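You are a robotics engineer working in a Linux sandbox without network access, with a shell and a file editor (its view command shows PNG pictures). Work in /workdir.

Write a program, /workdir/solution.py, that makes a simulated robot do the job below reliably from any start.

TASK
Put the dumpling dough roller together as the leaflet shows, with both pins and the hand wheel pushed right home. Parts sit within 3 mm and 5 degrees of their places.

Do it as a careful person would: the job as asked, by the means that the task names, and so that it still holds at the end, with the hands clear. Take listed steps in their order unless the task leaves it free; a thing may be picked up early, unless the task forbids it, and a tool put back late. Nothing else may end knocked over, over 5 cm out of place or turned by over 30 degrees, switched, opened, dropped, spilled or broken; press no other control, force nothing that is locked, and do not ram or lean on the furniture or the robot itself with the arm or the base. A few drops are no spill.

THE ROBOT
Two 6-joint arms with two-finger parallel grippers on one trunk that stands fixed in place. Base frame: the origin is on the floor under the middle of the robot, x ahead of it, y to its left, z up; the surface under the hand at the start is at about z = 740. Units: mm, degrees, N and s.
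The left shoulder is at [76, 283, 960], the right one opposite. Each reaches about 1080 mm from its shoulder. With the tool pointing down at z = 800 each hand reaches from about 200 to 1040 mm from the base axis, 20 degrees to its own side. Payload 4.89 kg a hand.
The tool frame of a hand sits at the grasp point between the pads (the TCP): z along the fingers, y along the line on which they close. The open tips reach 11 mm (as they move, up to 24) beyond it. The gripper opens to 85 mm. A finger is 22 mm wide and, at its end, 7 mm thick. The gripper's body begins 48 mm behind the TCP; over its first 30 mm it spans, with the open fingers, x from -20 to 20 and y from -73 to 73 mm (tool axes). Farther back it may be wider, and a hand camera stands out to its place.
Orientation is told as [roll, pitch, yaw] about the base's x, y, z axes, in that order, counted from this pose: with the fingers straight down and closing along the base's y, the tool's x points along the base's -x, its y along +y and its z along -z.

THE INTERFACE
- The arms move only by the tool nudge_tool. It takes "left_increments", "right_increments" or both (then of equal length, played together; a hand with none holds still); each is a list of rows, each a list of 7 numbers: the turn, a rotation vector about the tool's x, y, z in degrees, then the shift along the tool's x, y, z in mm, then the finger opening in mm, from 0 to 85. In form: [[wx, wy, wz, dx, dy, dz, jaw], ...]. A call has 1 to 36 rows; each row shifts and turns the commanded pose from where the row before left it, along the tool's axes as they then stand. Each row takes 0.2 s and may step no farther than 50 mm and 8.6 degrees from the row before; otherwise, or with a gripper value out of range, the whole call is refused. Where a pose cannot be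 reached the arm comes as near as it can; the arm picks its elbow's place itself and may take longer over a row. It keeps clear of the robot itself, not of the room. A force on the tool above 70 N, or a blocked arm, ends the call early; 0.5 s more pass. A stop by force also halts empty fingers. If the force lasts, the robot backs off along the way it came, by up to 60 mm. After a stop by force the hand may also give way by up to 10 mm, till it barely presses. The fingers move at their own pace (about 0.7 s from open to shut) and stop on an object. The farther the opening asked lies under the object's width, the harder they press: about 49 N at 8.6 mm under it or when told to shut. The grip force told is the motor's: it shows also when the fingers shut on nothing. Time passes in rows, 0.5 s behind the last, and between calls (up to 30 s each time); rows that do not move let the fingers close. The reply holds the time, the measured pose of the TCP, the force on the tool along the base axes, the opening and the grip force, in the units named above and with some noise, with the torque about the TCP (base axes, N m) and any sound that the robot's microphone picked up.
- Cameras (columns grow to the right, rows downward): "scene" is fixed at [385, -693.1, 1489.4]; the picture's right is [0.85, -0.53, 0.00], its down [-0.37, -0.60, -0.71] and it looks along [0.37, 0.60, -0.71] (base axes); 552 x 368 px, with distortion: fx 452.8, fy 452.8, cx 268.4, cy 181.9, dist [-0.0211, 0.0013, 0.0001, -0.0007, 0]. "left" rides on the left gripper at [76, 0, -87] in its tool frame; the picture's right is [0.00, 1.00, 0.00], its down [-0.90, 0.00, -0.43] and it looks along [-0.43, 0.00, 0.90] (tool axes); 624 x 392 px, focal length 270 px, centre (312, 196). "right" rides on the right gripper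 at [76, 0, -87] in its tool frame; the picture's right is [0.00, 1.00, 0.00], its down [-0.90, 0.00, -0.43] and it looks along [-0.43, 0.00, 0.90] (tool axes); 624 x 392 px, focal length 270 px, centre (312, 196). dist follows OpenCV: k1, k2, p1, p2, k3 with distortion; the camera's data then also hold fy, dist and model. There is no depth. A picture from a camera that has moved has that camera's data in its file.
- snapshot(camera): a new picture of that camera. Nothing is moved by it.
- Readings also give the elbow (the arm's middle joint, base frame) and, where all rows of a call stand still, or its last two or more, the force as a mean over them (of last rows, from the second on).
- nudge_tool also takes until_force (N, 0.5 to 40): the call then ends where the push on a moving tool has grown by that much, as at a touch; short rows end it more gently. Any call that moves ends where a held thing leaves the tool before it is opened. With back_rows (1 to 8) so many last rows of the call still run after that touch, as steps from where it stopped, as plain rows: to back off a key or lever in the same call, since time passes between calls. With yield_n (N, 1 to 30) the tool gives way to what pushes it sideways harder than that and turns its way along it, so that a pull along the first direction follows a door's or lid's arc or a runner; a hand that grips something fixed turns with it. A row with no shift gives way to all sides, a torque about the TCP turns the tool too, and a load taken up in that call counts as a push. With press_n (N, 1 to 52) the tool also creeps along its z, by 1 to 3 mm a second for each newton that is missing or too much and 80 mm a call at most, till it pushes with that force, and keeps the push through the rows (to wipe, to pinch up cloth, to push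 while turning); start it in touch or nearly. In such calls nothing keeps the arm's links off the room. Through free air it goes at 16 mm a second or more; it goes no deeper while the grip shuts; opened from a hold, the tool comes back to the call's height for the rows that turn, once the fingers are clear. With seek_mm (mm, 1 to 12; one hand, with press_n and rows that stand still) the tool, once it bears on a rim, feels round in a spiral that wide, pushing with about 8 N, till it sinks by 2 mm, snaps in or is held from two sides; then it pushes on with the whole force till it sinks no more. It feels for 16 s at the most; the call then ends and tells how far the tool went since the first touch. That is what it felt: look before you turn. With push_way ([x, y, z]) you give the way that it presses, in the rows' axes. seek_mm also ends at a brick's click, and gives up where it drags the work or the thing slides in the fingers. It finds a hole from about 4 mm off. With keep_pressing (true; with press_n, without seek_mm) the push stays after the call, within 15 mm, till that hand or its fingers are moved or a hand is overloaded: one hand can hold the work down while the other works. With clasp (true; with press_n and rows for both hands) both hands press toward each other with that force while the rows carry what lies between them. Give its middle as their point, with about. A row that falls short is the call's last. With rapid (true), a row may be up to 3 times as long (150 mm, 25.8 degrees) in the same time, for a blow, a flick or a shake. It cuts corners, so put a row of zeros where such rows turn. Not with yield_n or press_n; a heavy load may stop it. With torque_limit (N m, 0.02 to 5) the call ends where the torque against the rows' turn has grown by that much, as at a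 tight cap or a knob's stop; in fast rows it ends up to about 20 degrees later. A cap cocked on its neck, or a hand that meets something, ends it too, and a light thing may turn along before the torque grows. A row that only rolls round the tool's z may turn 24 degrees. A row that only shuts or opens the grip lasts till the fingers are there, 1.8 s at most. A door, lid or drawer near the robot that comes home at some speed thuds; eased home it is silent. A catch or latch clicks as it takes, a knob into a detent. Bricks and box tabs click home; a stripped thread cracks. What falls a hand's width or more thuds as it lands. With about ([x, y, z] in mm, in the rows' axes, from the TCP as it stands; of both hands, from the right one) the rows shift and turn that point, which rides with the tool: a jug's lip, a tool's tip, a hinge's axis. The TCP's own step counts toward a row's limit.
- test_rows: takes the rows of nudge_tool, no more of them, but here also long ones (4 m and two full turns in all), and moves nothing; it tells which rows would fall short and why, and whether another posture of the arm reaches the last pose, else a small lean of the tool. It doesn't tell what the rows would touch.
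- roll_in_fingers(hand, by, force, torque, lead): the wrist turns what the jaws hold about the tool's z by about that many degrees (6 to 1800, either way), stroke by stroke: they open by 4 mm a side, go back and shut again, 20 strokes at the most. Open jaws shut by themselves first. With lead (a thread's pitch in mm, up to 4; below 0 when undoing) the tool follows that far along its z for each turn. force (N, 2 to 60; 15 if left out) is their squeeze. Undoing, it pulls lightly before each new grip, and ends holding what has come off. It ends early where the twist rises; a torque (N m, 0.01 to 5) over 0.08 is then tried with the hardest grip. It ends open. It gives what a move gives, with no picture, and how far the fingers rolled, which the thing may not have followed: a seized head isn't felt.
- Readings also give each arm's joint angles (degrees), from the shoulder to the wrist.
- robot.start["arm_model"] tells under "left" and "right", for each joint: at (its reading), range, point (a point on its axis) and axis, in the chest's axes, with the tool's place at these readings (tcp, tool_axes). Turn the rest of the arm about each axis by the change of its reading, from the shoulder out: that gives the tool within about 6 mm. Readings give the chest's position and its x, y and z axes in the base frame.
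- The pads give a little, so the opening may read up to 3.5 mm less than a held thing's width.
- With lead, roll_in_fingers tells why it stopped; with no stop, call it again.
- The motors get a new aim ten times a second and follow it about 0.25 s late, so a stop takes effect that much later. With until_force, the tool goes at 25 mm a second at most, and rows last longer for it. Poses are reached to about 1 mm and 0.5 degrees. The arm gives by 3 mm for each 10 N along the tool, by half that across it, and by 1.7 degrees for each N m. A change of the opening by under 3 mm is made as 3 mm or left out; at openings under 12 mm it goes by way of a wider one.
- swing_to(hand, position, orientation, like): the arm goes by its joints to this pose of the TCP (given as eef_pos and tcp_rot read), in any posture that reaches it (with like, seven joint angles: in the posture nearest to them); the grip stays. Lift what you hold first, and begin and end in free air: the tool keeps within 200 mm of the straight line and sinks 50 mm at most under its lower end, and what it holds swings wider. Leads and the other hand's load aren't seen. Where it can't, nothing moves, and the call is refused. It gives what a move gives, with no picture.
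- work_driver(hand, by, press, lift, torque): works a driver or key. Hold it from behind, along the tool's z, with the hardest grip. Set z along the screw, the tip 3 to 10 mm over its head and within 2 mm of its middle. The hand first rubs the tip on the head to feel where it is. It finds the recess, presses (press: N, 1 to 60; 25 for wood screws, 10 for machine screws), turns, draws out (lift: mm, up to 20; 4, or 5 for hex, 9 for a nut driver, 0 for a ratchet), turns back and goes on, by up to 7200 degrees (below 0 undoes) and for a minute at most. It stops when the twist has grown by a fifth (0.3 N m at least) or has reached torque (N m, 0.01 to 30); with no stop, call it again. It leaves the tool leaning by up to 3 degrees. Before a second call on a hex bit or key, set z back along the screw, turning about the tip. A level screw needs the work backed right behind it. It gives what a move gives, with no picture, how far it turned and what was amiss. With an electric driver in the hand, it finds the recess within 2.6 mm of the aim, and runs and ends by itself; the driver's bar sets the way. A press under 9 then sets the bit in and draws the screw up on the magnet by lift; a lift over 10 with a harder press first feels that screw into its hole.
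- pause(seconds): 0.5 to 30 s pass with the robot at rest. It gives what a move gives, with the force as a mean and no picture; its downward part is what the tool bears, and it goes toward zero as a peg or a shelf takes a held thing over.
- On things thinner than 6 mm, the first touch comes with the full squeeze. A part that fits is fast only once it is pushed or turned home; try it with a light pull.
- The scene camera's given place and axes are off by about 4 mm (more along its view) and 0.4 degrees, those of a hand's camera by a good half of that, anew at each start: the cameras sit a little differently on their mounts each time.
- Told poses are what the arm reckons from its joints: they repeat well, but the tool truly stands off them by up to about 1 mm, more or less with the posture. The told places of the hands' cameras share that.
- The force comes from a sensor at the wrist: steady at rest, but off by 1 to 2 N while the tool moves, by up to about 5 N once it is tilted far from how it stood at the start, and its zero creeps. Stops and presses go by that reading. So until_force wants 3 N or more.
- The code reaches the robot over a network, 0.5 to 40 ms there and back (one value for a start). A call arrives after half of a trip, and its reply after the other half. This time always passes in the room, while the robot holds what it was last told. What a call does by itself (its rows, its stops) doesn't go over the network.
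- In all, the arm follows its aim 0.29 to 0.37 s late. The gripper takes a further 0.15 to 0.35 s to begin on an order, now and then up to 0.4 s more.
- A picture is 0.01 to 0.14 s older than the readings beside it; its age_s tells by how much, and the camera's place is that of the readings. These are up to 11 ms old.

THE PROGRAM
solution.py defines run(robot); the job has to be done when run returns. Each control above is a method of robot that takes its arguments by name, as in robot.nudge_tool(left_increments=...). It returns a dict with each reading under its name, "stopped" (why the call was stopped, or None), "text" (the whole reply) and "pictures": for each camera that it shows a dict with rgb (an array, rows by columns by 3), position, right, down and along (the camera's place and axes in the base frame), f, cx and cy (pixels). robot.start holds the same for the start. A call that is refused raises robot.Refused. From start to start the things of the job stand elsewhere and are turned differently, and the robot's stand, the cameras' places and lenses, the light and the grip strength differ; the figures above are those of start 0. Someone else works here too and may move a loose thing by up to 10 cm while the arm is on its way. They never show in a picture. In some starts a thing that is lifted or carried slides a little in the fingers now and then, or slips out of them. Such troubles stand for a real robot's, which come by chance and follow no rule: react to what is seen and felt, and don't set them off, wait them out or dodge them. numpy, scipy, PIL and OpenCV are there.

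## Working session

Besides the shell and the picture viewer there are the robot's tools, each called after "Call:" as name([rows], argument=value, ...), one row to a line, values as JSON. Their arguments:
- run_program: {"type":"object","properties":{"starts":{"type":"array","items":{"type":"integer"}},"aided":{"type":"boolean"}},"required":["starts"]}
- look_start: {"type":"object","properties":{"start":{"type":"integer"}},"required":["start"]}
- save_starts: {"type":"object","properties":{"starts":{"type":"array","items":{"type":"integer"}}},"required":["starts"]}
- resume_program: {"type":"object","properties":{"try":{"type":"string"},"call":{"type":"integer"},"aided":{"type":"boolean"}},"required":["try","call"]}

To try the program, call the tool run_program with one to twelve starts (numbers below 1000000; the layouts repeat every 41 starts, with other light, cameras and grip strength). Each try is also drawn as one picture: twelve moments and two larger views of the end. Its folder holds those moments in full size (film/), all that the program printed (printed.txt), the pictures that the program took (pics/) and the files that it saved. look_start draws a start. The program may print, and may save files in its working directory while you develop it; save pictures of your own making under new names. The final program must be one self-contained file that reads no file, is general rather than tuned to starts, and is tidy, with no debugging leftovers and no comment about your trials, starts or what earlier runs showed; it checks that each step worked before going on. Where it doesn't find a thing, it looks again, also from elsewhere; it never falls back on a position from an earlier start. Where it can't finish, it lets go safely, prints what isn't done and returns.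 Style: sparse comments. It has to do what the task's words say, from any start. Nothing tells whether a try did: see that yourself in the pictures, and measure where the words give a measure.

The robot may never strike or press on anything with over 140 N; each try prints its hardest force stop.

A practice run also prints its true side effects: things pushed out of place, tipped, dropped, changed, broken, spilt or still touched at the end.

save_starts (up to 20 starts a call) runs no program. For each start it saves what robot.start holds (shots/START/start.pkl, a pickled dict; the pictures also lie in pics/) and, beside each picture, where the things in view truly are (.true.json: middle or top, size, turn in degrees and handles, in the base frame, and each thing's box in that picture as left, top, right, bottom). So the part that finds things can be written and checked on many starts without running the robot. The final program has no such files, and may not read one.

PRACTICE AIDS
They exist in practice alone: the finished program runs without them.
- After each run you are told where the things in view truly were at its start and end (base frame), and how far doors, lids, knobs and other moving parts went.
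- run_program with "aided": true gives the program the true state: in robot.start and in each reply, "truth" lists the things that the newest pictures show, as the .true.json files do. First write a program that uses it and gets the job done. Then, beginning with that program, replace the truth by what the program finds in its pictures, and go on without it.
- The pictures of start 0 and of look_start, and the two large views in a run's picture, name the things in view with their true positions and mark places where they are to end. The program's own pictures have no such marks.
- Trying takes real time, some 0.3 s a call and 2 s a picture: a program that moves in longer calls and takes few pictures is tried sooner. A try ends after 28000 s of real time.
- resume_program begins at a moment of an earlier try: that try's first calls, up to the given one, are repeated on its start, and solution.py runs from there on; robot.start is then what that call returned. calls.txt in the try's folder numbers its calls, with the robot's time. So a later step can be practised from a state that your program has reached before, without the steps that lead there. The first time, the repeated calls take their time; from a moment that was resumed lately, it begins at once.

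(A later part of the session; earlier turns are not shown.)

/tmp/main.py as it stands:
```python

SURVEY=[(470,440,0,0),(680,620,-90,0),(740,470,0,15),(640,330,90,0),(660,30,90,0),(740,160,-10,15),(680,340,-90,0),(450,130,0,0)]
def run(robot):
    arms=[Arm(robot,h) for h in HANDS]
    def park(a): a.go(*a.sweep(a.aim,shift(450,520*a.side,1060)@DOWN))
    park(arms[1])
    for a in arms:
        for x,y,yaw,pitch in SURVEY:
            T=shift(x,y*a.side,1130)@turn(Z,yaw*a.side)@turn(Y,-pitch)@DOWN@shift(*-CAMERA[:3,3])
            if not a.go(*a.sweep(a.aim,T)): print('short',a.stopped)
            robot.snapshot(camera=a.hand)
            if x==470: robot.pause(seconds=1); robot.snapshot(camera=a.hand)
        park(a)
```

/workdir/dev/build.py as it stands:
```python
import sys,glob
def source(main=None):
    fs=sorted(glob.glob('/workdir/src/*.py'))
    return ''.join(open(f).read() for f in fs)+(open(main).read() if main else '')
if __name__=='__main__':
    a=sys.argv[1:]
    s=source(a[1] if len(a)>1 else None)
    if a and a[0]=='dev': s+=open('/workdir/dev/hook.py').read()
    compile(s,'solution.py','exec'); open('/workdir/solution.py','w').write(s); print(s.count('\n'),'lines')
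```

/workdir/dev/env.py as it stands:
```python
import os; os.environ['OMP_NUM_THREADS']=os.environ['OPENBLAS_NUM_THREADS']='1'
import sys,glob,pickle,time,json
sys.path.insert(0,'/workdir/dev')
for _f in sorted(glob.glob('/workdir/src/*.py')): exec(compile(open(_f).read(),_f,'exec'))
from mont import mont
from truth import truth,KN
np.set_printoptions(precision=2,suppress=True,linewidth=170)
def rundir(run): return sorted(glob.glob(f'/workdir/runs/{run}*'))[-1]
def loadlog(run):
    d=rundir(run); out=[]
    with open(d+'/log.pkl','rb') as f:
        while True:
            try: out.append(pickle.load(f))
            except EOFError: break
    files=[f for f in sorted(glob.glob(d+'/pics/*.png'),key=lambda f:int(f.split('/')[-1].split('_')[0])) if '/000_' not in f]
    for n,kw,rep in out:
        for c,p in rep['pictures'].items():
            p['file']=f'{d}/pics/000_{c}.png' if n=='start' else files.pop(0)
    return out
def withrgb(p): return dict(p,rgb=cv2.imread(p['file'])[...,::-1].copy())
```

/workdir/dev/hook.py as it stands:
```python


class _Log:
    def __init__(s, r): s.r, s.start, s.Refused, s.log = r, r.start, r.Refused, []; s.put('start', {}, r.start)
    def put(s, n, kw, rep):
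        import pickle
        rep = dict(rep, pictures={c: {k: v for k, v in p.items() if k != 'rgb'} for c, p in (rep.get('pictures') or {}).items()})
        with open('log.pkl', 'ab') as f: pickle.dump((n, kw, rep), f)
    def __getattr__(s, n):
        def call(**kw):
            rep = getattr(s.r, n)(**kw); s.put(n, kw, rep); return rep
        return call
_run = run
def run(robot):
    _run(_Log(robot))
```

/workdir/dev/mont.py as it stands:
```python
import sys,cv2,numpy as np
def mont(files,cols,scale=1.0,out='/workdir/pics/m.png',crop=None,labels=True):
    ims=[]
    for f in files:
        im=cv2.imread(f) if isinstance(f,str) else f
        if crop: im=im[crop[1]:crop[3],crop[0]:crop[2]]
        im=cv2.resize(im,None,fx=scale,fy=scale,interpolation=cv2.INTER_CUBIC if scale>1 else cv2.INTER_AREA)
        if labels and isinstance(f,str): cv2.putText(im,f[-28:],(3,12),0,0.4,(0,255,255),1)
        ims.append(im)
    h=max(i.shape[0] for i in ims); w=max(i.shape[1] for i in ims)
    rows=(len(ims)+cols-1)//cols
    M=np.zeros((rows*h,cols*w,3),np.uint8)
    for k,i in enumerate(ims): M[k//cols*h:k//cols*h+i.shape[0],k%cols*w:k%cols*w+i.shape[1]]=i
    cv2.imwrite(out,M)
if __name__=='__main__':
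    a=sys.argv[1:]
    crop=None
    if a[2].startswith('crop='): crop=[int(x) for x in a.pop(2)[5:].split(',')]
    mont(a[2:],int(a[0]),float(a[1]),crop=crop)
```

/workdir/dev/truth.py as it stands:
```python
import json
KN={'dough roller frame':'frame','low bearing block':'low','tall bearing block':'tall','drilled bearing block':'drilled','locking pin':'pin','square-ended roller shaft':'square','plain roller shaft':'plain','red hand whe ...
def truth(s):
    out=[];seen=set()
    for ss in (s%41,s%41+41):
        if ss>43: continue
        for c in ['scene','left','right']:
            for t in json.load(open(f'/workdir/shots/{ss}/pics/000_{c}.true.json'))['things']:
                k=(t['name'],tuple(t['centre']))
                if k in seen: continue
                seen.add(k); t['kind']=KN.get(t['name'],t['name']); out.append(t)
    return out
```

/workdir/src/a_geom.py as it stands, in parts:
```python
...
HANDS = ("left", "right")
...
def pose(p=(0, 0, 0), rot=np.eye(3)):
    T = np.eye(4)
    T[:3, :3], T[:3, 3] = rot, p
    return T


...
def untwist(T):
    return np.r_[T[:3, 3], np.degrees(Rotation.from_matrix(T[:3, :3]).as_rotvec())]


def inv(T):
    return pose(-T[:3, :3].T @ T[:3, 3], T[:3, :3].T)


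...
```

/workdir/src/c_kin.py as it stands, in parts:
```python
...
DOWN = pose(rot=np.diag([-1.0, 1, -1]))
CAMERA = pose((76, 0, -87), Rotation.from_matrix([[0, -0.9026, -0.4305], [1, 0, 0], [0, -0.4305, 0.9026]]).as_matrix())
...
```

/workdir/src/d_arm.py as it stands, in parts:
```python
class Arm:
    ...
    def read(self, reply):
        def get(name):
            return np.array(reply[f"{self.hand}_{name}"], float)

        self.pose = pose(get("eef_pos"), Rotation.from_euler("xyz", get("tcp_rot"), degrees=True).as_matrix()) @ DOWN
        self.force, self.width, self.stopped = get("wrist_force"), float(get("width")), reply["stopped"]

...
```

Call:
run_program(starts=[0,1,2,9,12,13,21,35])

```text
start 0: the program ran to its end; ended at 70 s after 39 calls; force stops 0; side effects: none; picture: runs/012_start0/film.png
truly, at the start (base frame, mm): dough roller frame middle [745.0, 51.0, 813.0], turned -112.0 degrees; low bearing block middle [577.0, 415.0, 755.0], turned -90.0 degrees; tall bearing block middle [577.0, 340.0, 769.0], turned -90.0 degrees; drilled bearing block middle [577.0, 265.0, 762.0], turned -90.0 degrees; locking pin middle [593.0, -293.0, 767.0], turned -93.0 degrees; low bearing block middle [708.0, 469.0, 754.0], turned 40.0 degrees; tall bearing block middle [788.0, 313.0, 769.0], turned 35.0 degrees; drilled bearing block middle [804.0, 243.0, 762.0], turned 69.0 degrees; locking pin middle [590.0, -351.0, 767.0], turned -93.0 degrees; square-ended roller shaft middle [730.0, 339.0, 776.0], turned -90.0 degrees; plain roller shaft middle [857.0, 441.0, 767.0], turned 153.0 degrees; red hand wheel middle [938.0, -235.0, 753.0], turned 161.0 degrees; flour tray middle [559.0, -221.0, 759.0], turned -7.0 degrees;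 yellow guard plate middle [696.0, -193.0, 806.0], turned -93.0 degrees; green outlet plate middle [785.0, -198.0, 806.0], turned -93.0 degrees; grey parts board middle [695.0, 340.0, 758.0], turned -90.0 degrees
truly, at the end (base frame, mm): dough roller frame middle [745.0, 51.0, 813.0], turned -112.0 degrees; low bearing block middle [577.0, 415.0, 755.0], turned -90.0 degrees; tall bearing block middle [577.0, 340.0, 769.0], turned -90.0 degrees; drilled bearing block middle [577.0, 265.0, 762.0], turned -90.0 degrees; locking pin middle [593.0, -293.0, 767.0], turned -93.0 degrees; low bearing block middle [708.0, 469.0, 754.0], turned 40.0 degrees; tall bearing block middle [788.0, 313.0, 769.0], turned 35.0 degrees; drilled bearing block middle [804.0, 243.0, 762.0], turned 69.0 degrees; locking pin middle [590.0, -351.0, 767.0], turned -93.0 degrees; square-ended roller shaft middle [730.0, 339.0, 776.0], turned -90.0 degrees; plain roller shaft middle [857.0, 441.0, 767.0], turned 153.0 degrees; red hand wheel middle [938.0, -235.0, 753.0], turned 161.0 degrees; flour tray middle [559.0, -221.0, 759.0], turned -7.0 degrees; yellow guard plate middle [696.0, -193.0, 806.0], turned -93.0 degrees; green outlet plate middle [785.0, -198.0, 806.0], turned -93.0 degrees; grey parts board middle [695.0, 340.0, 758.0], turned -90.0 degrees

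start 1: the program ran to its end; ended at 70 s after 39 calls; force stops 0; side effects: none; picture: runs/012_start1/film.png
truly, at the start (base frame, mm): dough roller frame middle [676.0, 51.0, 813.0], turned 9.0 degrees; low bearing block middle [527.0, 415.0, 755.0], turned -90.0 degrees; tall bearing block middle [527.0, 340.0, 769.0], turned -90.0 degrees; drilled bearing block middle [527.0, 265.0, 762.0], turned -90.0 degrees; locking pin middle [549.0, -294.0, 767.0], turned -92.0 degrees; low bearing block middle [606.0, 450.0, 755.0], turned -10.0 degrees; tall bearing block middle [666.0, 494.0, 753.0], turned -87.0 degrees; drilled bearing block middle [689.0, 207.0, 760.0], turned 172.0 degrees; locking pin middle [561.0, -372.0, 756.0], turned -81.0 degrees; square-ended roller shaft middle [680.0, 339.0, 776.0], turned -90.0 degrees; plain roller shaft middle [814.0, 331.0, 767.0], turned 174.0 degrees; red hand wheel middle [891.0, -286.0, 753.0], turned 162.0 degrees; flour tray middle [402.0, -188.0, 752.0], turned 119.0 degrees; yellow guard plate middle [650.0, -193.0, 806.0], turned -92.0 degrees; green outlet plate middle [740.0, -196.0, 806.0], turned -92.0 degrees; grey parts board middle [647.0, -258.0, 763.0], turned -92.0 degrees
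truly, at the end (base frame, mm): dough roller frame middle [676.0, 51.0, 813.0], turned 9.0 degrees; low bearing block middle [527.0, 415.0, 755.0], turned -90.0 degrees; tall bearing block middle [527.0, 340.0, 769.0], turned -90.0 degrees; drilled bearing block middle [527.0, 265.0, 762.0], turned -90.0 degrees; locking pin middle [549.0, -294.0, 767.0], turned -92.0 degrees; low bearing block middle [606.0, 450.0, 755.0], turned -10.0 degrees; tall bearing block middle [666.0, 494.0, 753.0], turned -87.0 degrees; drilled bearing block middle [689.0, 207.0, 760.0], turned 172.0 degrees; locking pin middle [561.0, -372.0, 756.0], turned -81.0 degrees; square-ended roller shaft middle [680.0, 339.0, 776.0], turned -90.0 degrees; plain roller shaft middle [814.0, 331.0, 767.0], turned 174.0 degrees; red hand wheel middle [891.0, -286.0, 753.0], turned 162.0 degrees; flour tray middle [402.0, -188.0, 752.0], turned 119.0 degrees; yellow guard plate middle [650.0, -193.0, 806.0], turned -92.0 degrees; green outlet plate middle [740.0, -196.0, 806.0], turned -92.0 degrees; grey parts board middle [645.0, 340.0, 758.0], turned -90.0 degrees

start 2: the program ran to its end; ended at 69 s after 39 calls; force stops 0; side effects: none; picture: runs/012_start2/film.png
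truly, at the start (base frame, mm): dough roller frame middle [810.0, 31.0, 813.0], turned 91.0 degrees; low bearing block middle [627.0, 415.0, 755.0], turned -90.0 degrees; tall bearing block middle [627.0, 340.0, 769.0], turned -90.0 degrees; drilled bearing block middle [627.0, 265.0, 762.0], turned -90.0 degrees; locking pin middle [648.0, -280.0, 767.0], turned -90.0 degrees; low bearing block middle [756.0, 361.0, 755.0], turned -23.0 degrees; tall bearing block middle [726.0, 486.0, 766.0], turned -9.0 degrees; drilled bearing block middle [753.0, 265.0, 762.0], turned 150.0 degrees; locking pin middle [648.0, -338.0, 767.0], turned -90.0 degrees; square-ended roller shaft middle [789.0, 504.0, 764.0], turned 99.0 degrees; plain roller shaft middle [860.0, 354.0, 776.0], turned -90.0 degrees; red hand wheel middle [947.0, -336.0, 796.0], turned -1.0 degrees; flour tray middle [592.0, -172.0, 759.0], turned -169.0 degrees; yellow guard plate middle [745.0, -175.0, 806.0], turned -90.0 degrees; green outlet plate middle [835.0, -175.0, 806.0], turned -90.0 degrees; grey parts board middle [745.0, 340.0, 758.0], turned -90.0 degrees
truly, at the end (base frame, mm): dough roller frame middle [810.0, 31.0, 813.0], turned 91.0 degrees; low bearing block middle [627.0, 415.0, 755.0], turned -90.0 degrees; tall bearing block middle [627.0, 340.0, 769.0], turned -90.0 degrees; drilled bearing block middle [627.0, 265.0, 762.0], turned -90.0 degrees; locking pin middle [648.0, -280.0, 767.0], turned -90.0 degrees; low bearing block middle [756.0, 361.0, 755.0], turned -23.0 degrees; tall bearing block middle [726.0, 486.0, 766.0], turned -9.0 degrees; drilled bearing block middle [753.0, 265.0, 762.0], turned 150.0 degrees; locking pin middle [648.0, -338.0, 767.0], turned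 -90.0 degrees; square-ended roller shaft middle [789.0, 504.0, 764.0], turned 99.0 degrees; plain roller shaft middle [860.0, 354.0, 776.0], turned -90.0 degrees; red hand wheel middle [947.0, -336.0, 796.0], turned -1.0 degrees; flour tray middle [592.0, -172.0, 759.0], turned -169.0 degrees; yellow guard plate middle [745.0, -175.0, 806.0], turned -90.0 degrees; green outlet plate middle [835.0, -175.0, 806.0], turned -90.0 degrees

start 9: the program ran to its end; ended at 69 s after 39 calls; force stops 0; side effects: none; picture: runs/012_start9/film.png
truly, at the start (base frame, mm): dough roller frame middle [790.0, 73.0, 813.0], turned -61.0 degrees; low bearing block middle [627.0, 465.0, 755.0], turned -90.0 degrees; tall bearing block middle [627.0, 390.0, 769.0], turned -90.0 degrees; drilled bearing block middle [627.0, 315.0, 762.0], turned -90.0 degrees; locking pin middle [648.0, -230.0, 767.0], turned -90.0 degrees; low bearing block middle [730.0, 375.0, 755.0], turned 3.0 degrees; tall bearing block middle [848.0, 495.0, 769.0], turned -81.0 degrees; drilled bearing block middle [758.0, 235.0, 755.0], turned -18.0 degrees; locking pin middle [648.0, -288.0, 767.0], turned -90.0 degrees; square-ended roller shaft middle [780.0, 389.0, 776.0], turned -90.0 degrees; plain roller shaft middle [894.0, 380.0, 768.0], turned -163.0 degrees; red hand wheel middle [1001.0, -286.0, 771.0], turned -162.0 degrees; flour tray middle [675.0, -153.0, 759.0], turned -179.0 degrees; yellow guard plate middle [745.0, -125.0, 806.0], turned -90.0 degrees; green outlet plate middle [835.0, -125.0, 806.0], turned -90.0 degrees; grey parts board middle [745.0, 390.0, 758.0], turned -90.0 degrees
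truly, at the end (base frame, mm): dough roller frame middle [790.0, 73.0, 813.0], turned -61.0 degrees; low bearing block middle [627.0, 465.0, 755.0], turned -90.0 degrees; tall bearing block middle [627.0, 390.0, 769.0], turned -90.0 degrees; drilled bearing block middle [627.0, 315.0, 762.0], turned -90.0 degrees; locking pin middle [648.0, -230.0, 767.0], turned -90.0 degrees; low bearing block middle [730.0, 375.0, 755.0], turned 3.0 degrees; tall bearing block middle [848.0, 495.0, 769.0], turned -81.0 degrees; drilled bearing block middle [758.0, 235.0, 755.0], turned -18.0 degrees; locking pin middle [648.0, -288.0, 767.0], turned -90.0 degrees; square-ended roller shaft middle [780.0, 389.0, 776.0], turned -90.0 degrees; plain roller shaft middle [894.0, 380.0, 768.0], turned -163.0 degrees; red hand wheel middle [1001.0, -286.0, 771.0], turned -162.0 degrees; flour tray middle [675.0, -153.0, 759.0], turned -179.0 degrees; yellow guard plate middle [745.0, -125.0, 806.0], turned -90.0 degrees; green outlet plate middle [835.0, -125.0, 806.0], turned -90.0 degrees

start 12: the program ran to its end; ended at 69 s after 39 calls; force stops 0; side effects: none; picture: runs/012_start12/film.png
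truly, at the start (base frame, mm): dough roller frame middle [687.0, -73.0, 813.0], turned -170.0 degrees; low bearing block middle [527.0, 315.0, 755.0], turned -90.0 degrees; tall bearing block middle [527.0, 240.0, 769.0], turned -90.0 degrees; drilled bearing block middle [527.0, 165.0, 762.0], turned -90.0 degrees; locking pin middle [550.0, -386.0, 767.0], turned -92.0 degrees; low bearing block middle [597.0, 371.0, 753.0], turned 94.0 degrees; tall bearing block middle [602.0, 240.0, 769.0], turned -90.0 degrees; drilled bearing block middle [692.0, 90.0, 755.0], turned -152.0 degrees; locking pin middle [506.0, -524.0, 749.0], turned -80.0 degrees; square-ended roller shaft middle [680.0, 239.0, 776.0], turned -90.0 degrees; plain roller shaft middle [760.0, 254.0, 776.0], turned -90.0 degrees; red hand wheel middle [730.0, -427.0, 806.0], turned -92.0 degrees; flour tray middle [572.0, -303.0, 759.0], turned 57.0 degrees; yellow guard plate middle [650.0, -285.0, 806.0], turned -92.0 degrees; green outlet plate middle [740.0, -288.0, 806.0], turned -92.0 degrees; grey parts board middle [645.0, 240.0, 758.0], turned -90.0 degrees
truly, at the end (base frame, mm): dough roller frame middle [687.0, -73.0, 813.0], turned -170.0 degrees; low bearing block middle [527.0, 315.0, 755.0], turned -90.0 degrees; tall bearing block middle [527.0, 240.0, 769.0], turned -90.0 degrees; drilled bearing block middle [527.0, 165.0, 762.0], turned -90.0 degrees; locking pin middle [550.0, -386.0, 767.0], turned -92.0 degrees; low bearing block middle [597.0, 371.0, 753.0], turned 94.0 degrees; tall bearing block middle [602.0, 240.0, 769.0], turned -90.0 degrees; drilled bearing block middle [692.0, 90.0, 755.0], turned -152.0 degrees; locking pin middle [506.0, -524.0, 749.0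], turned -80.0 degrees; square-ended roller shaft middle [680.0, 239.0, 776.0], turned -90.0 degrees; plain roller shaft middle [760.0, 254.0, 776.0], turned -90.0 degrees; red hand wheel middle [730.0, -427.0, 806.0], turned -92.0 degrees; flour tray middle [572.0, -303.0, 759.0], turned 57.0 degrees; yellow guard plate middle [650.0, -285.0, 806.0], turned -92.0 degrees; green outlet plate middle [740.0, -288.0, 806.0], turned -92.0 degrees; grey parts board middle [648.0, -350.0, 763.0], turned -92.0 degrees

start 13: the program ran to its end; ended at 70 s after 39 calls; force stops 0; side effects: none; picture: runs/012_start13/film.png
truly, at the start (base frame, mm): dough roller frame middle [896.0, -83.0, 813.0], turned 116.0 degrees; low bearing block middle [733.0, 308.0, 755.0], turned -90.0 degrees; tall bearing block middle [733.0, 233.0, 769.0], turned -90.0 degrees; drilled bearing block middle [685.0, 157.0, 760.0], turned -61.0 degrees; locking pin middle [749.0, -380.0, 767.0], turned -90.0 degrees; low bearing block middle [804.0, 283.0, 755.0], turned -178.0 degrees; tall bearing block middle [860.0, 194.0, 769.0], turned -3.0 degrees; drilled bearing block middle [895.0, 93.0, 759.0], turned -159.0 degrees; locking pin middle [749.0, -438.0, 767.0], turned -90.0 degrees; square-ended roller shaft middle [938.0, 465.0, 761.0], turned -4.0 degrees; plain roller shaft middle [966.0, 217.0, 768.0], turned -174.0 degrees; red hand wheel middle [986.0, -407.0, 806.0], turned 67.0 degrees; flour tray middle [678.0, -288.0, 758.0], turned 14.0 degrees; yellow guard plate middle [845.0, -275.0, 806.0], turned -90.0 degrees; green outlet plate middle [935.0, -275.0, 806.0], turned -90.0 degrees; grey parts board middle [851.0, 233.0, 758.0], turned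 -90.0 degrees
truly, at the end (base frame, mm): dough roller frame middle [896.0, -83.0, 813.0], turned 116.0 degrees; low bearing block middle [733.0, 308.0, 755.0], turned -90.0 degrees; tall bearing block middle [733.0, 233.0, 769.0], turned -90.0 degrees; drilled bearing block middle [685.0, 157.0, 760.0], turned -61.0 degrees; locking pin middle [749.0, -380.0, 767.0], turned -90.0 degrees; low bearing block middle [804.0, 283.0, 755.0], turned -178.0 degrees; tall bearing block middle [860.0, 194.0, 769.0], turned -3.0 degrees; drilled bearing block middle [895.0, 93.0, 759.0], turned -159.0 degrees; locking pin middle [749.0, -438.0, 767.0], turned -90.0 degrees; square-ended roller shaft middle [938.0, 465.0, 761.0], turned -4.0 degrees; plain roller shaft middle [966.0, 217.0, 768.0], turned -174.0 degrees; red hand wheel middle [986.0, -407.0, 806.0], turned 67.0 degrees; flour tray middle [678.0, -288.0, 758.0], turned 14.0 degrees; yellow guard plate middle [845.0, -275.0, 806.0], turned -90.0 degrees; green outlet plate middle [935.0, -275.0, 806.0], turned -90.0 degrees

start 21: the program ran to its end; ended at 70 s after 39 calls; force stops 0; side effects: none; picture: runs/012_start21/film.png
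truly, at the start (base frame, mm): dough roller frame middle [807.0, -32.0, 813.0], turned 33.0 degrees; low bearing block middle [627.0, 315.0, 755.0], turned -90.0 degrees; tall bearing block middle [627.0, 240.0, 769.0], turned -90.0 degrees; drilled bearing block middle [627.0, 165.0, 762.0], turned -90.0 degrees; locking pin middle [648.0, -380.0, 767.0], turned -90.0 degrees; low bearing block middle [748.0, 390.0, 748.0], turned -93.0 degrees; tall bearing block middle [720.0, 253.0, 769.0], turned 66.0 degrees; drilled bearing block middle [818.0, 85.0, 753.0], turned -91.0 degrees; locking pin middle [648.0, -438.0, 767.0], turned -90.0 degrees; square-ended roller shaft middle [780.0, 239.0, 776.0], turned -90.0 degrees; plain roller shaft middle [893.0, 287.0, 768.0], turned -149.0 degrees; red hand wheel middle [912.0, -363.0, 799.0], turned 152.0 degrees; flour tray middle [655.0, -309.0, 759.0], turned -17.0 degrees; yellow guard plate middle [745.0, -275.0, 806.0], turned -90.0 degrees; green outlet plate middle [835.0, -275.0, 806.0], turned -90.0 degrees; grey parts board middle [745.0, -340.0, 763.0], turned -90.0 degrees
truly, at the end (base frame, mm): dough roller frame middle [807.0, -32.0, 813.0], turned 33.0 degrees; low bearing block middle [627.0, 315.0, 755.0], turned -90.0 degrees; tall bearing block middle [627.0, 240.0, 769.0], turned -90.0 degrees; drilled bearing block middle [627.0, 165.0, 762.0], turned -90.0 degrees; locking pin middle [648.0, -380.0, 767.0], turned -90.0 degrees; low bearing block middle [748.0, 390.0, 748.0], turned -93.0 degrees; tall bearing block middle [720.0, 253.0, 769.0], turned 66.0 degrees; drilled bearing block middle [818.0, 85.0, 753.0], turned -91.0 degrees; locking pin middle [648.0, -438.0, 767.0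], turned -90.0 degrees; square-ended roller shaft middle [780.0, 239.0, 776.0], turned -90.0 degrees; plain roller shaft middle [893.0, 287.0, 768.0], turned -149.0 degrees; red hand wheel middle [912.0, -363.0, 799.0], turned 152.0 degrees; flour tray middle [655.0, -309.0, 759.0], turned -17.0 degrees; yellow guard plate middle [745.0, -275.0, 806.0], turned -90.0 degrees; green outlet plate middle [835.0, -275.0, 806.0], turned -90.0 degrees

start 35: the program ran to its end; ended at 71 s after 39 calls; force stops 0; side effects: none; picture: runs/012_start35/film.png
truly, at the start (base frame, mm): dough roller frame middle [854.0, -175.0, 813.0], turned -95.0 degrees; low bearing block middle [727.0, 215.0, 755.0], turned -90.0 degrees; tall bearing block middle [727.0, 140.0, 769.0], turned -90.0 degrees; drilled bearing block middle [727.0, 65.0, 762.0], turned -90.0 degrees; locking pin middle [731.0, -498.0, 767.0], turned -89.0 degrees; low bearing block middle [806.0, 287.0, 748.0], turned -59.0 degrees; tall bearing block middle [900.0, 303.0, 753.0], turned -130.0 degrees; drilled bearing block middle [833.0, -3.0, 758.0], turned 70.0 degrees; locking pin middle [731.0, -556.0, 767.0], turned -89.0 degrees; square-ended roller shaft middle [880.0, 139.0, 776.0], turned -90.0 degrees; plain roller shaft middle [1010.0, 158.0, 767.0], turned -131.0 degrees; red hand wheel middle [913.0, -529.0, 806.0], turned -89.0 degrees; flour tray middle [715.0, -393.0, 759.0], turned -89.0 degrees; yellow guard plate middle [825.0, -391.0, 806.0], turned -89.0 degrees; green outlet plate middle [915.0, -390.0, 806.0], turned -89.0 degrees; grey parts board middle [826.0, -456.0, 763.0], turned -89.0 degrees
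truly, at the end (base frame, mm): dough roller frame middle [854.0, -175.0, 813.0], turned -95.0 degrees; low bearing block middle [727.0, 215.0, 755.0], turned -90.0 degrees; tall bearing block middle [727.0, 140.0, 769.0], turned -90.0 degrees; drilled bearing block middle [727.0, 65.0, 762.0], turned -90.0 degrees; locking pin middle [731.0, -498.0, 767.0], turned -89.0 degrees; low bearing block middle [806.0, 287.0, 748.0], turned -59.0 degrees; tall bearing block middle [900.0, 303.0, 753.0], turned -130.0 degrees; drilled bearing block middle [833.0, -3.0, 758.0], turned 70.0 degrees; locking pin middle [731.0, -556.0, 767.0], turned -89.0 degrees; square-ended roller shaft middle [880.0, 139.0, 776.0], turned -90.0 degrees; plain roller shaft middle [1010.0, 158.0, 767.0], turned -131.0 degrees; red hand wheel middle [913.0, -529.0, 806.0], turned -89.0 degrees; flour tray middle [715.0, -393.0, 759.0], turned -89.0 degrees; yellow guard plate middle [825.0, -391.0, 806.0], turned -89.0 degrees; green outlet plate middle [915.0, -390.0, 806.0], turned -89.0 degrees
```

```bash
cd /workdir
python3 dev/mont.py 4 0.62 $(ls runs/012_start2/pics/*.png | grep -v /000_ | sed -n '2,9p;11,18p'); python3 - <<'E'
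exec(open('/workdir/dev/env.py').read())
for s in (0,13):
  L=loadlog(f'012_start{s}'); last=None
  for n,kw,rep in L[:12]+L[21:28]:
    if n=='snapshot':
        (h,p),=rep['pictures'].items()
        C=pose(p['position'],Rotation.from_matrix(np.array([p['right'],p['down'],p['along']]).T).as_matrix())
        T=pose(last[h+'_eef_pos'],Rotation.from_euler('xyz',last[h+'_tcp_rot'],degrees=True).as_matrix())@DOWN
        print(s,h,untwist(inv(T@CAMERA)@C), (C@inv(CAMERA))[:3,3]-T[:3,3],T[:3,3])
    else: last=rep
E
```

```text
0 left [-0.1  -1.32  1.14 -0.04 -0.1  -0.11] [-0.64 -0.24 -1.55] [ 545.9  440.2 1042.9]
0 left [-0.1  -1.28  1.05 -0.03 -0.09 -0.1 ] [-0.66 -0.21 -1.47] [ 546.   440.1 1042.9]
0 left [-1.13 -0.21  1.38 -0.11  0.   -0.06] [-1.1  -0.57 -1.18] [ 680.3  544.5 1042.8]
0 left [-0.17 -1.9   0.74 -0.01 -0.08 -0.13] [-0.94 -0.25 -1.77] [ 835.7  469.4 1066.2]
0 left [ 1.1  -0.7   1.59  0.1  -0.01  0.  ] [-1.08 -0.1  -1.86] [ 640.1  405.7 1043.3]
0 right [-0.3  -0.57  0.73  0.01 -0.05 -0.1 ] [-0.22 -0.34 -0.92] [ 546.2 -439.7 1043. ]
0 right [-0.2  -0.66  0.68  0.01 -0.05 -0.09] [-0.31 -0.24 -0.91] [ 546.1 -439.9 1043. ]
0 right [ 0.07 -0.74  0.61  0.05 -0.03 -0.03] [-0.02 -0.47 -0.93] [ 680.  -543.9 1043. ]
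13 left [-0.5   0.34  1.97  0.02 -0.12  0.03] [ 1.12 -0.75 -1.66] [ 545.7  439.9 1042.9]
13 left [-0.5   0.43  2.01  0.02 -0.1   0.03] [ 1.22 -0.72 -1.65] [ 545.7  439.8 1042.9]
13 left [ 1.08  0.1   1.42 -0.02 -0.05  0.03] [ 0.97 -0.74 -1.2 ] [ 680.2  544.4 1042.9]
13 left [-0.27  0.2   1.79 -0.02 -0.13  0.  ] [ 1.34 -0.52 -1.2 ] [ 835.8  469.7 1065.6]
13 left [-0.73 -0.61  1.63  0.03  0.01  0.05] [ 0.74  0.1  -1.78] [ 640.3  405.9 1043.3]
13 right [ 0.3  -0.03  0.76  0.02 -0.11 -0.01] [ 0.27  0.09 -0.73] [ 546.4 -439.4 1042.7]
13 right [ 0.4  -0.07  0.85  0.01 -0.11 -0.  ] [ 0.28  0.19 -0.82] [ 546.2 -439.6 1042.8]
13 right [ 0.04  0.12  0.9   0.07 -0.06  0.02] [ 0.08  0.39 -0.85] [ 679.8 -544.3 1042.8]
```

View /workdir/pics/m.png

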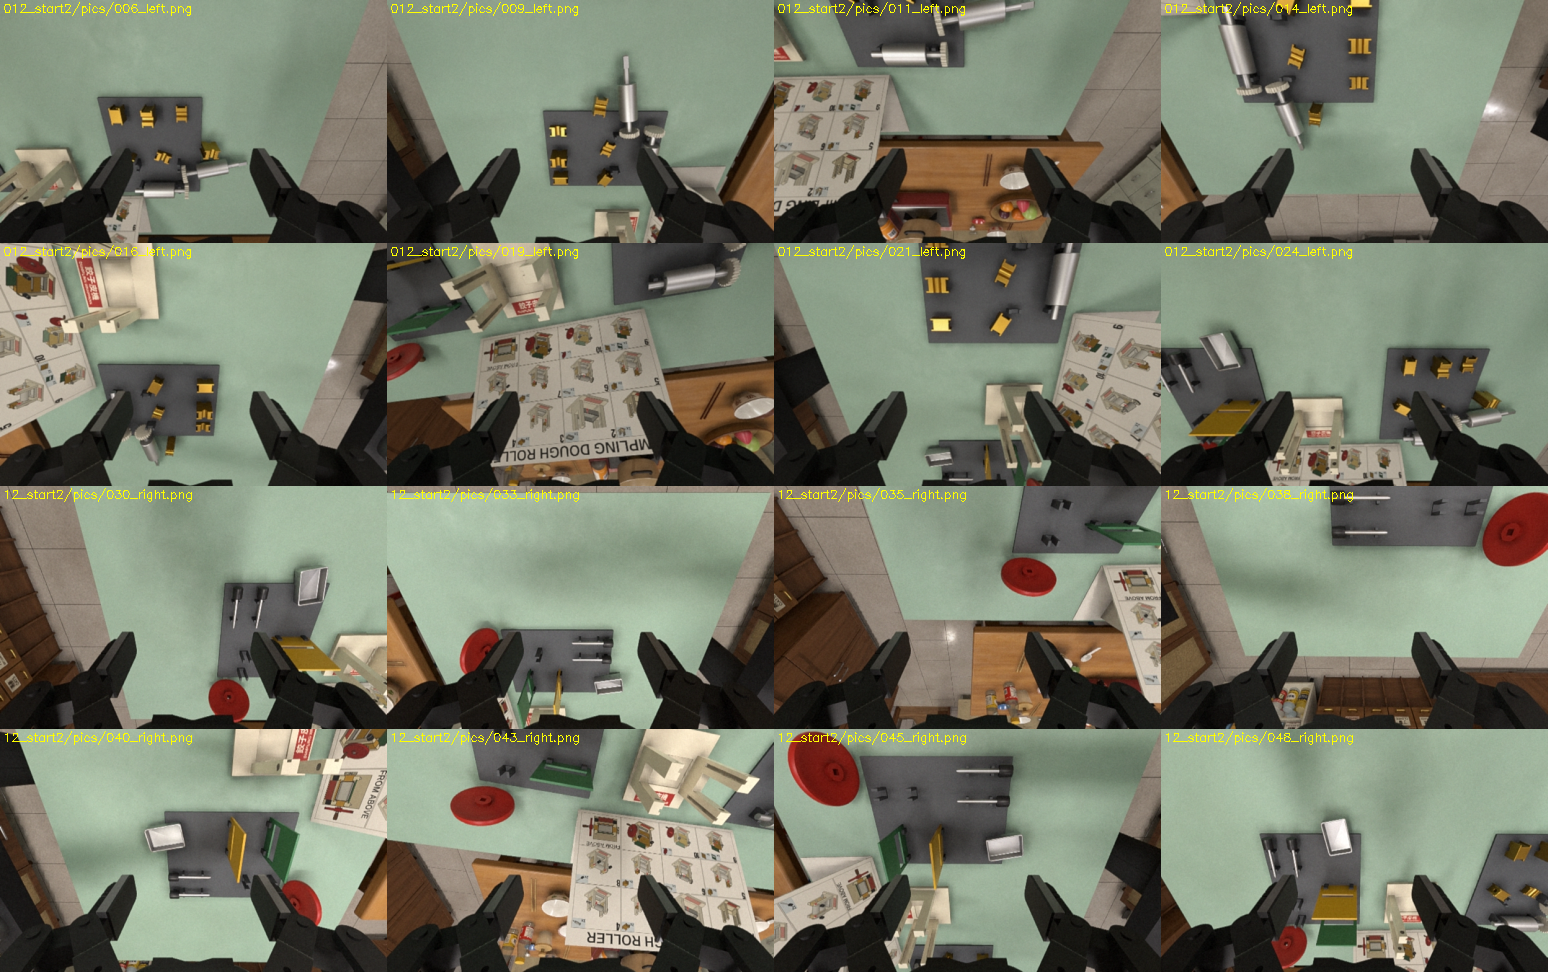

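```bash
cd /workdir; cat > /tmp/col.py <<'E'
exec(open('/workdir/dev/env.py').read())
files=[f'shots/{s}/pics/000_{h}.png' for s in range(44) for h in HANDS]
def lc(rgb):
    l=np.log(cv2.GaussianBlur(rgb.astype('f'),(0,0),0.8)+6); return np.stack([l[...,1]-l[...,0],l[...,1]-l[...,2],l.mean(-1)],-1)
ref=[];allp=[]
for f in files+sorted(glob.glob('runs/012_start*/pics/0[1-4]*.png'))[::3]:
    c=lc(cv2.imread(f)[...,::-1])[:235].reshape(-1,3)
    m=(c[:,0]>.1)&(c[:,0]<.45)&(c[:,1]>.0)&(c[:,1]<.4)&(c[:,2]>4.3)
    r=np.median(c[m],0); ref.append(np.r_[r,m.mean()]); allp.append((c-r)[::7])
ref=np.array(ref); print(ref.min(0),ref.max(0),ref.std(0),ref.mean(0))
A=np.vstack(allp)
def H(i,j,ri,rj):
    h=np.histogram2d(A[:,j],A[:,i],bins=300,range=[rj,ri])[0]; im=cv2.applyColorMap((np.log1p(h)/np.log1p(h.max())*255).astype(np.uint8),cv2.COLORMAP_TURBO); im=cv2.resize(im,(600,600),interpolation=0)
    for v in np.arange(-3,3,.2):
        x=int((v-ri[0])/(ri[1]-ri[0])*600); y=int((v-rj[0])/(rj[1]-rj[0])*600)
        cv2.putText(im,'%.1f'%v,(x,595),0,.3,(255,255,255)); cv2.putText(im,'%.1f'%v,(0,y),0,.3,(255,255,255))
        if 0<=x<600: im[::6,x]=255
        if 0<=y<600: im[y,::6]=255
    return im
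mont([H(0,1,(-1.8,1.0),(-.6,2)),H(0,1,(-.6,.2),(-.45,.35)),H(0,2,(-.6,.2),(-2,.8))],3)
E
python3 /tmp/col.py
```

```text
[nan nan nan  0.] [ nan  nan  nan 0.93] [ nan  nan  nan 0.22] [ nan  nan  nan 0.59]
numpy/_core/fromnumeric.py:3860: RuntimeWarning: Mean of empty slice.
  return _methods._mean(a, axis=axis, dtype=dtype,
numpy/_core/_methods.py:136: RuntimeWarning: invalid value encountered in divide
  ret = um.true_divide(
```

View /workdir/pics/m.png

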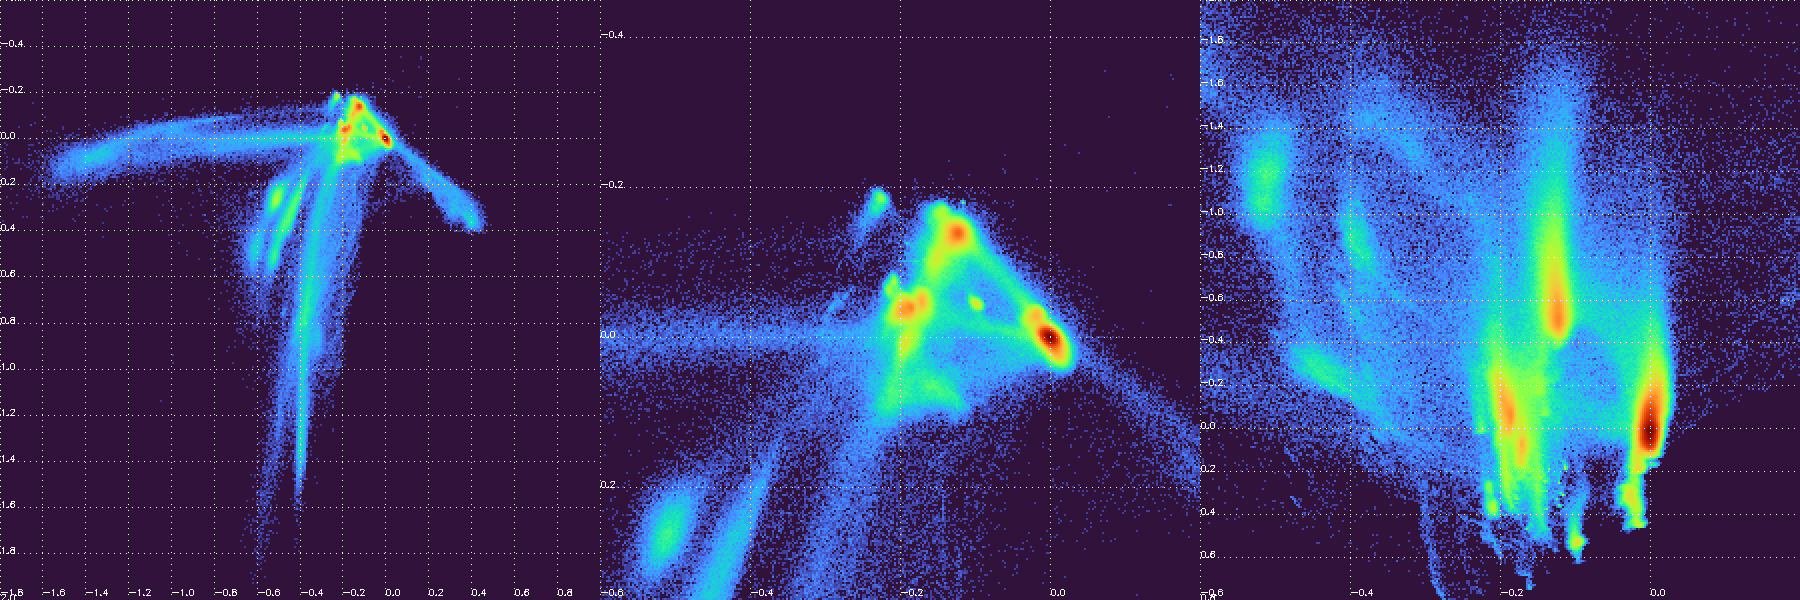

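```bash
cd /workdir; cat >> /tmp/col.py <<'E'
for k in np.argsort(ref[:88,3])[:8]: print(files[k],ref[k])
g=ref[ref[:,3]>.15]; print(g.min(0),g.max(0),g.std(0),g.mean(0))
mont([files[k] for k in np.argsort(ref[:88,3])[:6]],3,.6)
E
python3 /tmp/col.py 2>/dev/null
```

```text
[nan nan nan  0.] [ nan  nan  nan 0.93] [ nan  nan  nan 0.22] [ nan  nan  nan 0.59]
shots/16/pics/000_left.png [nan nan nan  0.]
shots/24/pics/000_left.png [0.1  0.2  4.73 0.  ]
shots/42/pics/000_right.png [0.17 0.23 4.56 0.  ]
shots/7/pics/000_left.png [0.1  0.17 4.82 0.  ]
shots/36/pics/000_left.png [0.1  0.21 4.87 0.01]
shots/38/pics/000_left.png [0.1  0.17 5.23 0.02]
shots/29/pics/000_left.png [0.1  0.21 4.85 0.08]
shots/19/pics/000_left.png [0.1  0.21 4.79 0.09]
[0.1  0.04 4.84 0.34] [0.25 0.2  5.39 0.93] [0.03 0.03 0.12 0.17] [0.15 0.12 5.12 0.63]
```

View /workdir/pics/m.png

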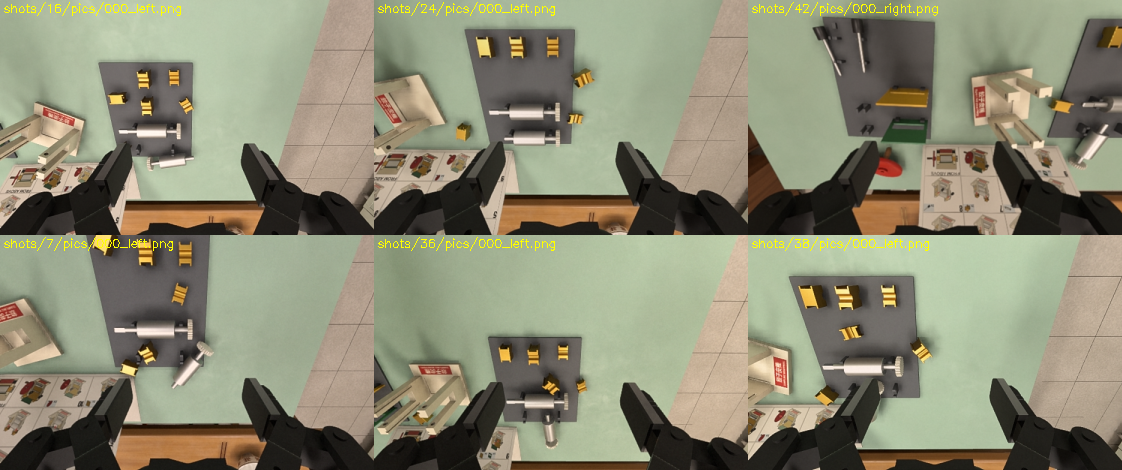

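```bash
cd /workdir; cat > /tmp/col2.py <<'E'
exec(open('/workdir/dev/env.py').read())
def lc(rgb):
    l=np.log(cv2.GaussianBlur(rgb.astype('f'),(0,0),0.8)+6); return np.stack([l[...,1]-l[...,0],l[...,1]-l[...,2],l.mean(-1)],-1)
def ref(f):
    c=lc(cv2.imread(f)[...,::-1])[:235:2,::2].reshape(-1,3); g=c[:,0]+c[:,1]
    m=(g>.16)&(g<.48)&(c[:,0]>-.02)&(c[:,2]>4.3)
    return np.r_[np.median(c[m],0),m.mean()]
R=np.array([ref(f'shots/{s}/pics/000_{h}.png') for s in range(44) for h in HANDS]); g=R[:,0]+R[:,1]; print(R.min(0),R.max(0),g.min(),g.max())
for d in ['009_start22','012_start13']:
  for h in HANDS:
    print(d,h); print(np.array([ref(f) for f in sorted(glob.glob(f'runs/{d}/pics/*{h}.png'))]).T)
E
python3 /tmp/col2.py
```

```text
[0.07 0.05 4.84 0.47] [0.25 0.2  5.37 0.93] 0.2211923599243164 0.3335273265838623
009_start22 left
[[0.17 0.17 0.17 0.17 0.17 0.17 0.16 0.17 0.17 0.17 0.17 0.17 0.16 0.16 0.16 0.17 0.16 0.16 0.17 0.16]
 [0.15 0.14 0.14 0.14 0.14 0.14 0.14 0.14 0.14 0.14 0.14 0.14 0.14 0.14 0.14 0.14 0.14 0.14 0.14 0.14]
 [4.84 4.94 4.94 4.93 5.07 5.04 4.99 5.01 5.02 4.9  4.96 5.02 4.98 4.96 5.03 4.97 5.   5.   4.99 4.99]
 [0.62 0.57 0.58 0.61 0.54 0.61 0.55 0.7  0.62 0.4  0.4  0.42 0.3  0.35 0.49 0.51 0.42 0.49 0.49 0.45]]
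009_start22 right
[[0.14 0.14 0.14 0.14 0.14 0.14 0.14 0.14 0.14 0.14 0.13 0.14 0.14 0.14 0.14 0.14 0.14 0.14 0.14 0.14 0.14]
 [0.13 0.14 0.13 0.13 0.13 0.14 0.13 0.14 0.14 0.13 0.13 0.13 0.13 0.14 0.13 0.13 0.13 0.13 0.13 0.13 0.13]
 [5.19 5.04 5.14 5.1  5.13 5.09 5.03 5.08 4.91 5.14 5.15 5.05 5.14 5.05 5.17 5.11 5.17 5.12 5.22 5.12 5.04]
 [0.65 0.49 0.38 0.33 0.42 0.58 0.44 0.55 0.58 0.66 0.44 0.54 0.57 0.42 0.42 0.42 0.43 0.56 0.41 0.53 0.45]]
012_start13 left
[[0.13 0.13 0.13 0.13 0.13 0.13 0.13 0.13 0.13 0.13]
 [0.13 0.13 0.13 0.13 0.13 0.13 0.13 0.13 0.13 0.13]
 [5.01 5.03 5.01 5.02 5.05 5.08 5.04 4.98 5.1  5.01]
 [0.89 0.7  0.7  0.73 0.43 0.6  0.56 0.53 0.52 0.83]]
012_start13 right
[[0.2  0.2  0.2  0.2  0.2  0.2  0.2  0.2  0.2  0.2 ]
 [0.1  0.1  0.1  0.1  0.1  0.1  0.1  0.1  0.1  0.1 ]
 [5.16 5.16 5.11 5.15 5.14 5.03 4.94 5.09 5.03 5.03]
 [0.72 0.79 0.79 0.72 0.48 0.46 0.6  0.46 0.44 0.82]]
```

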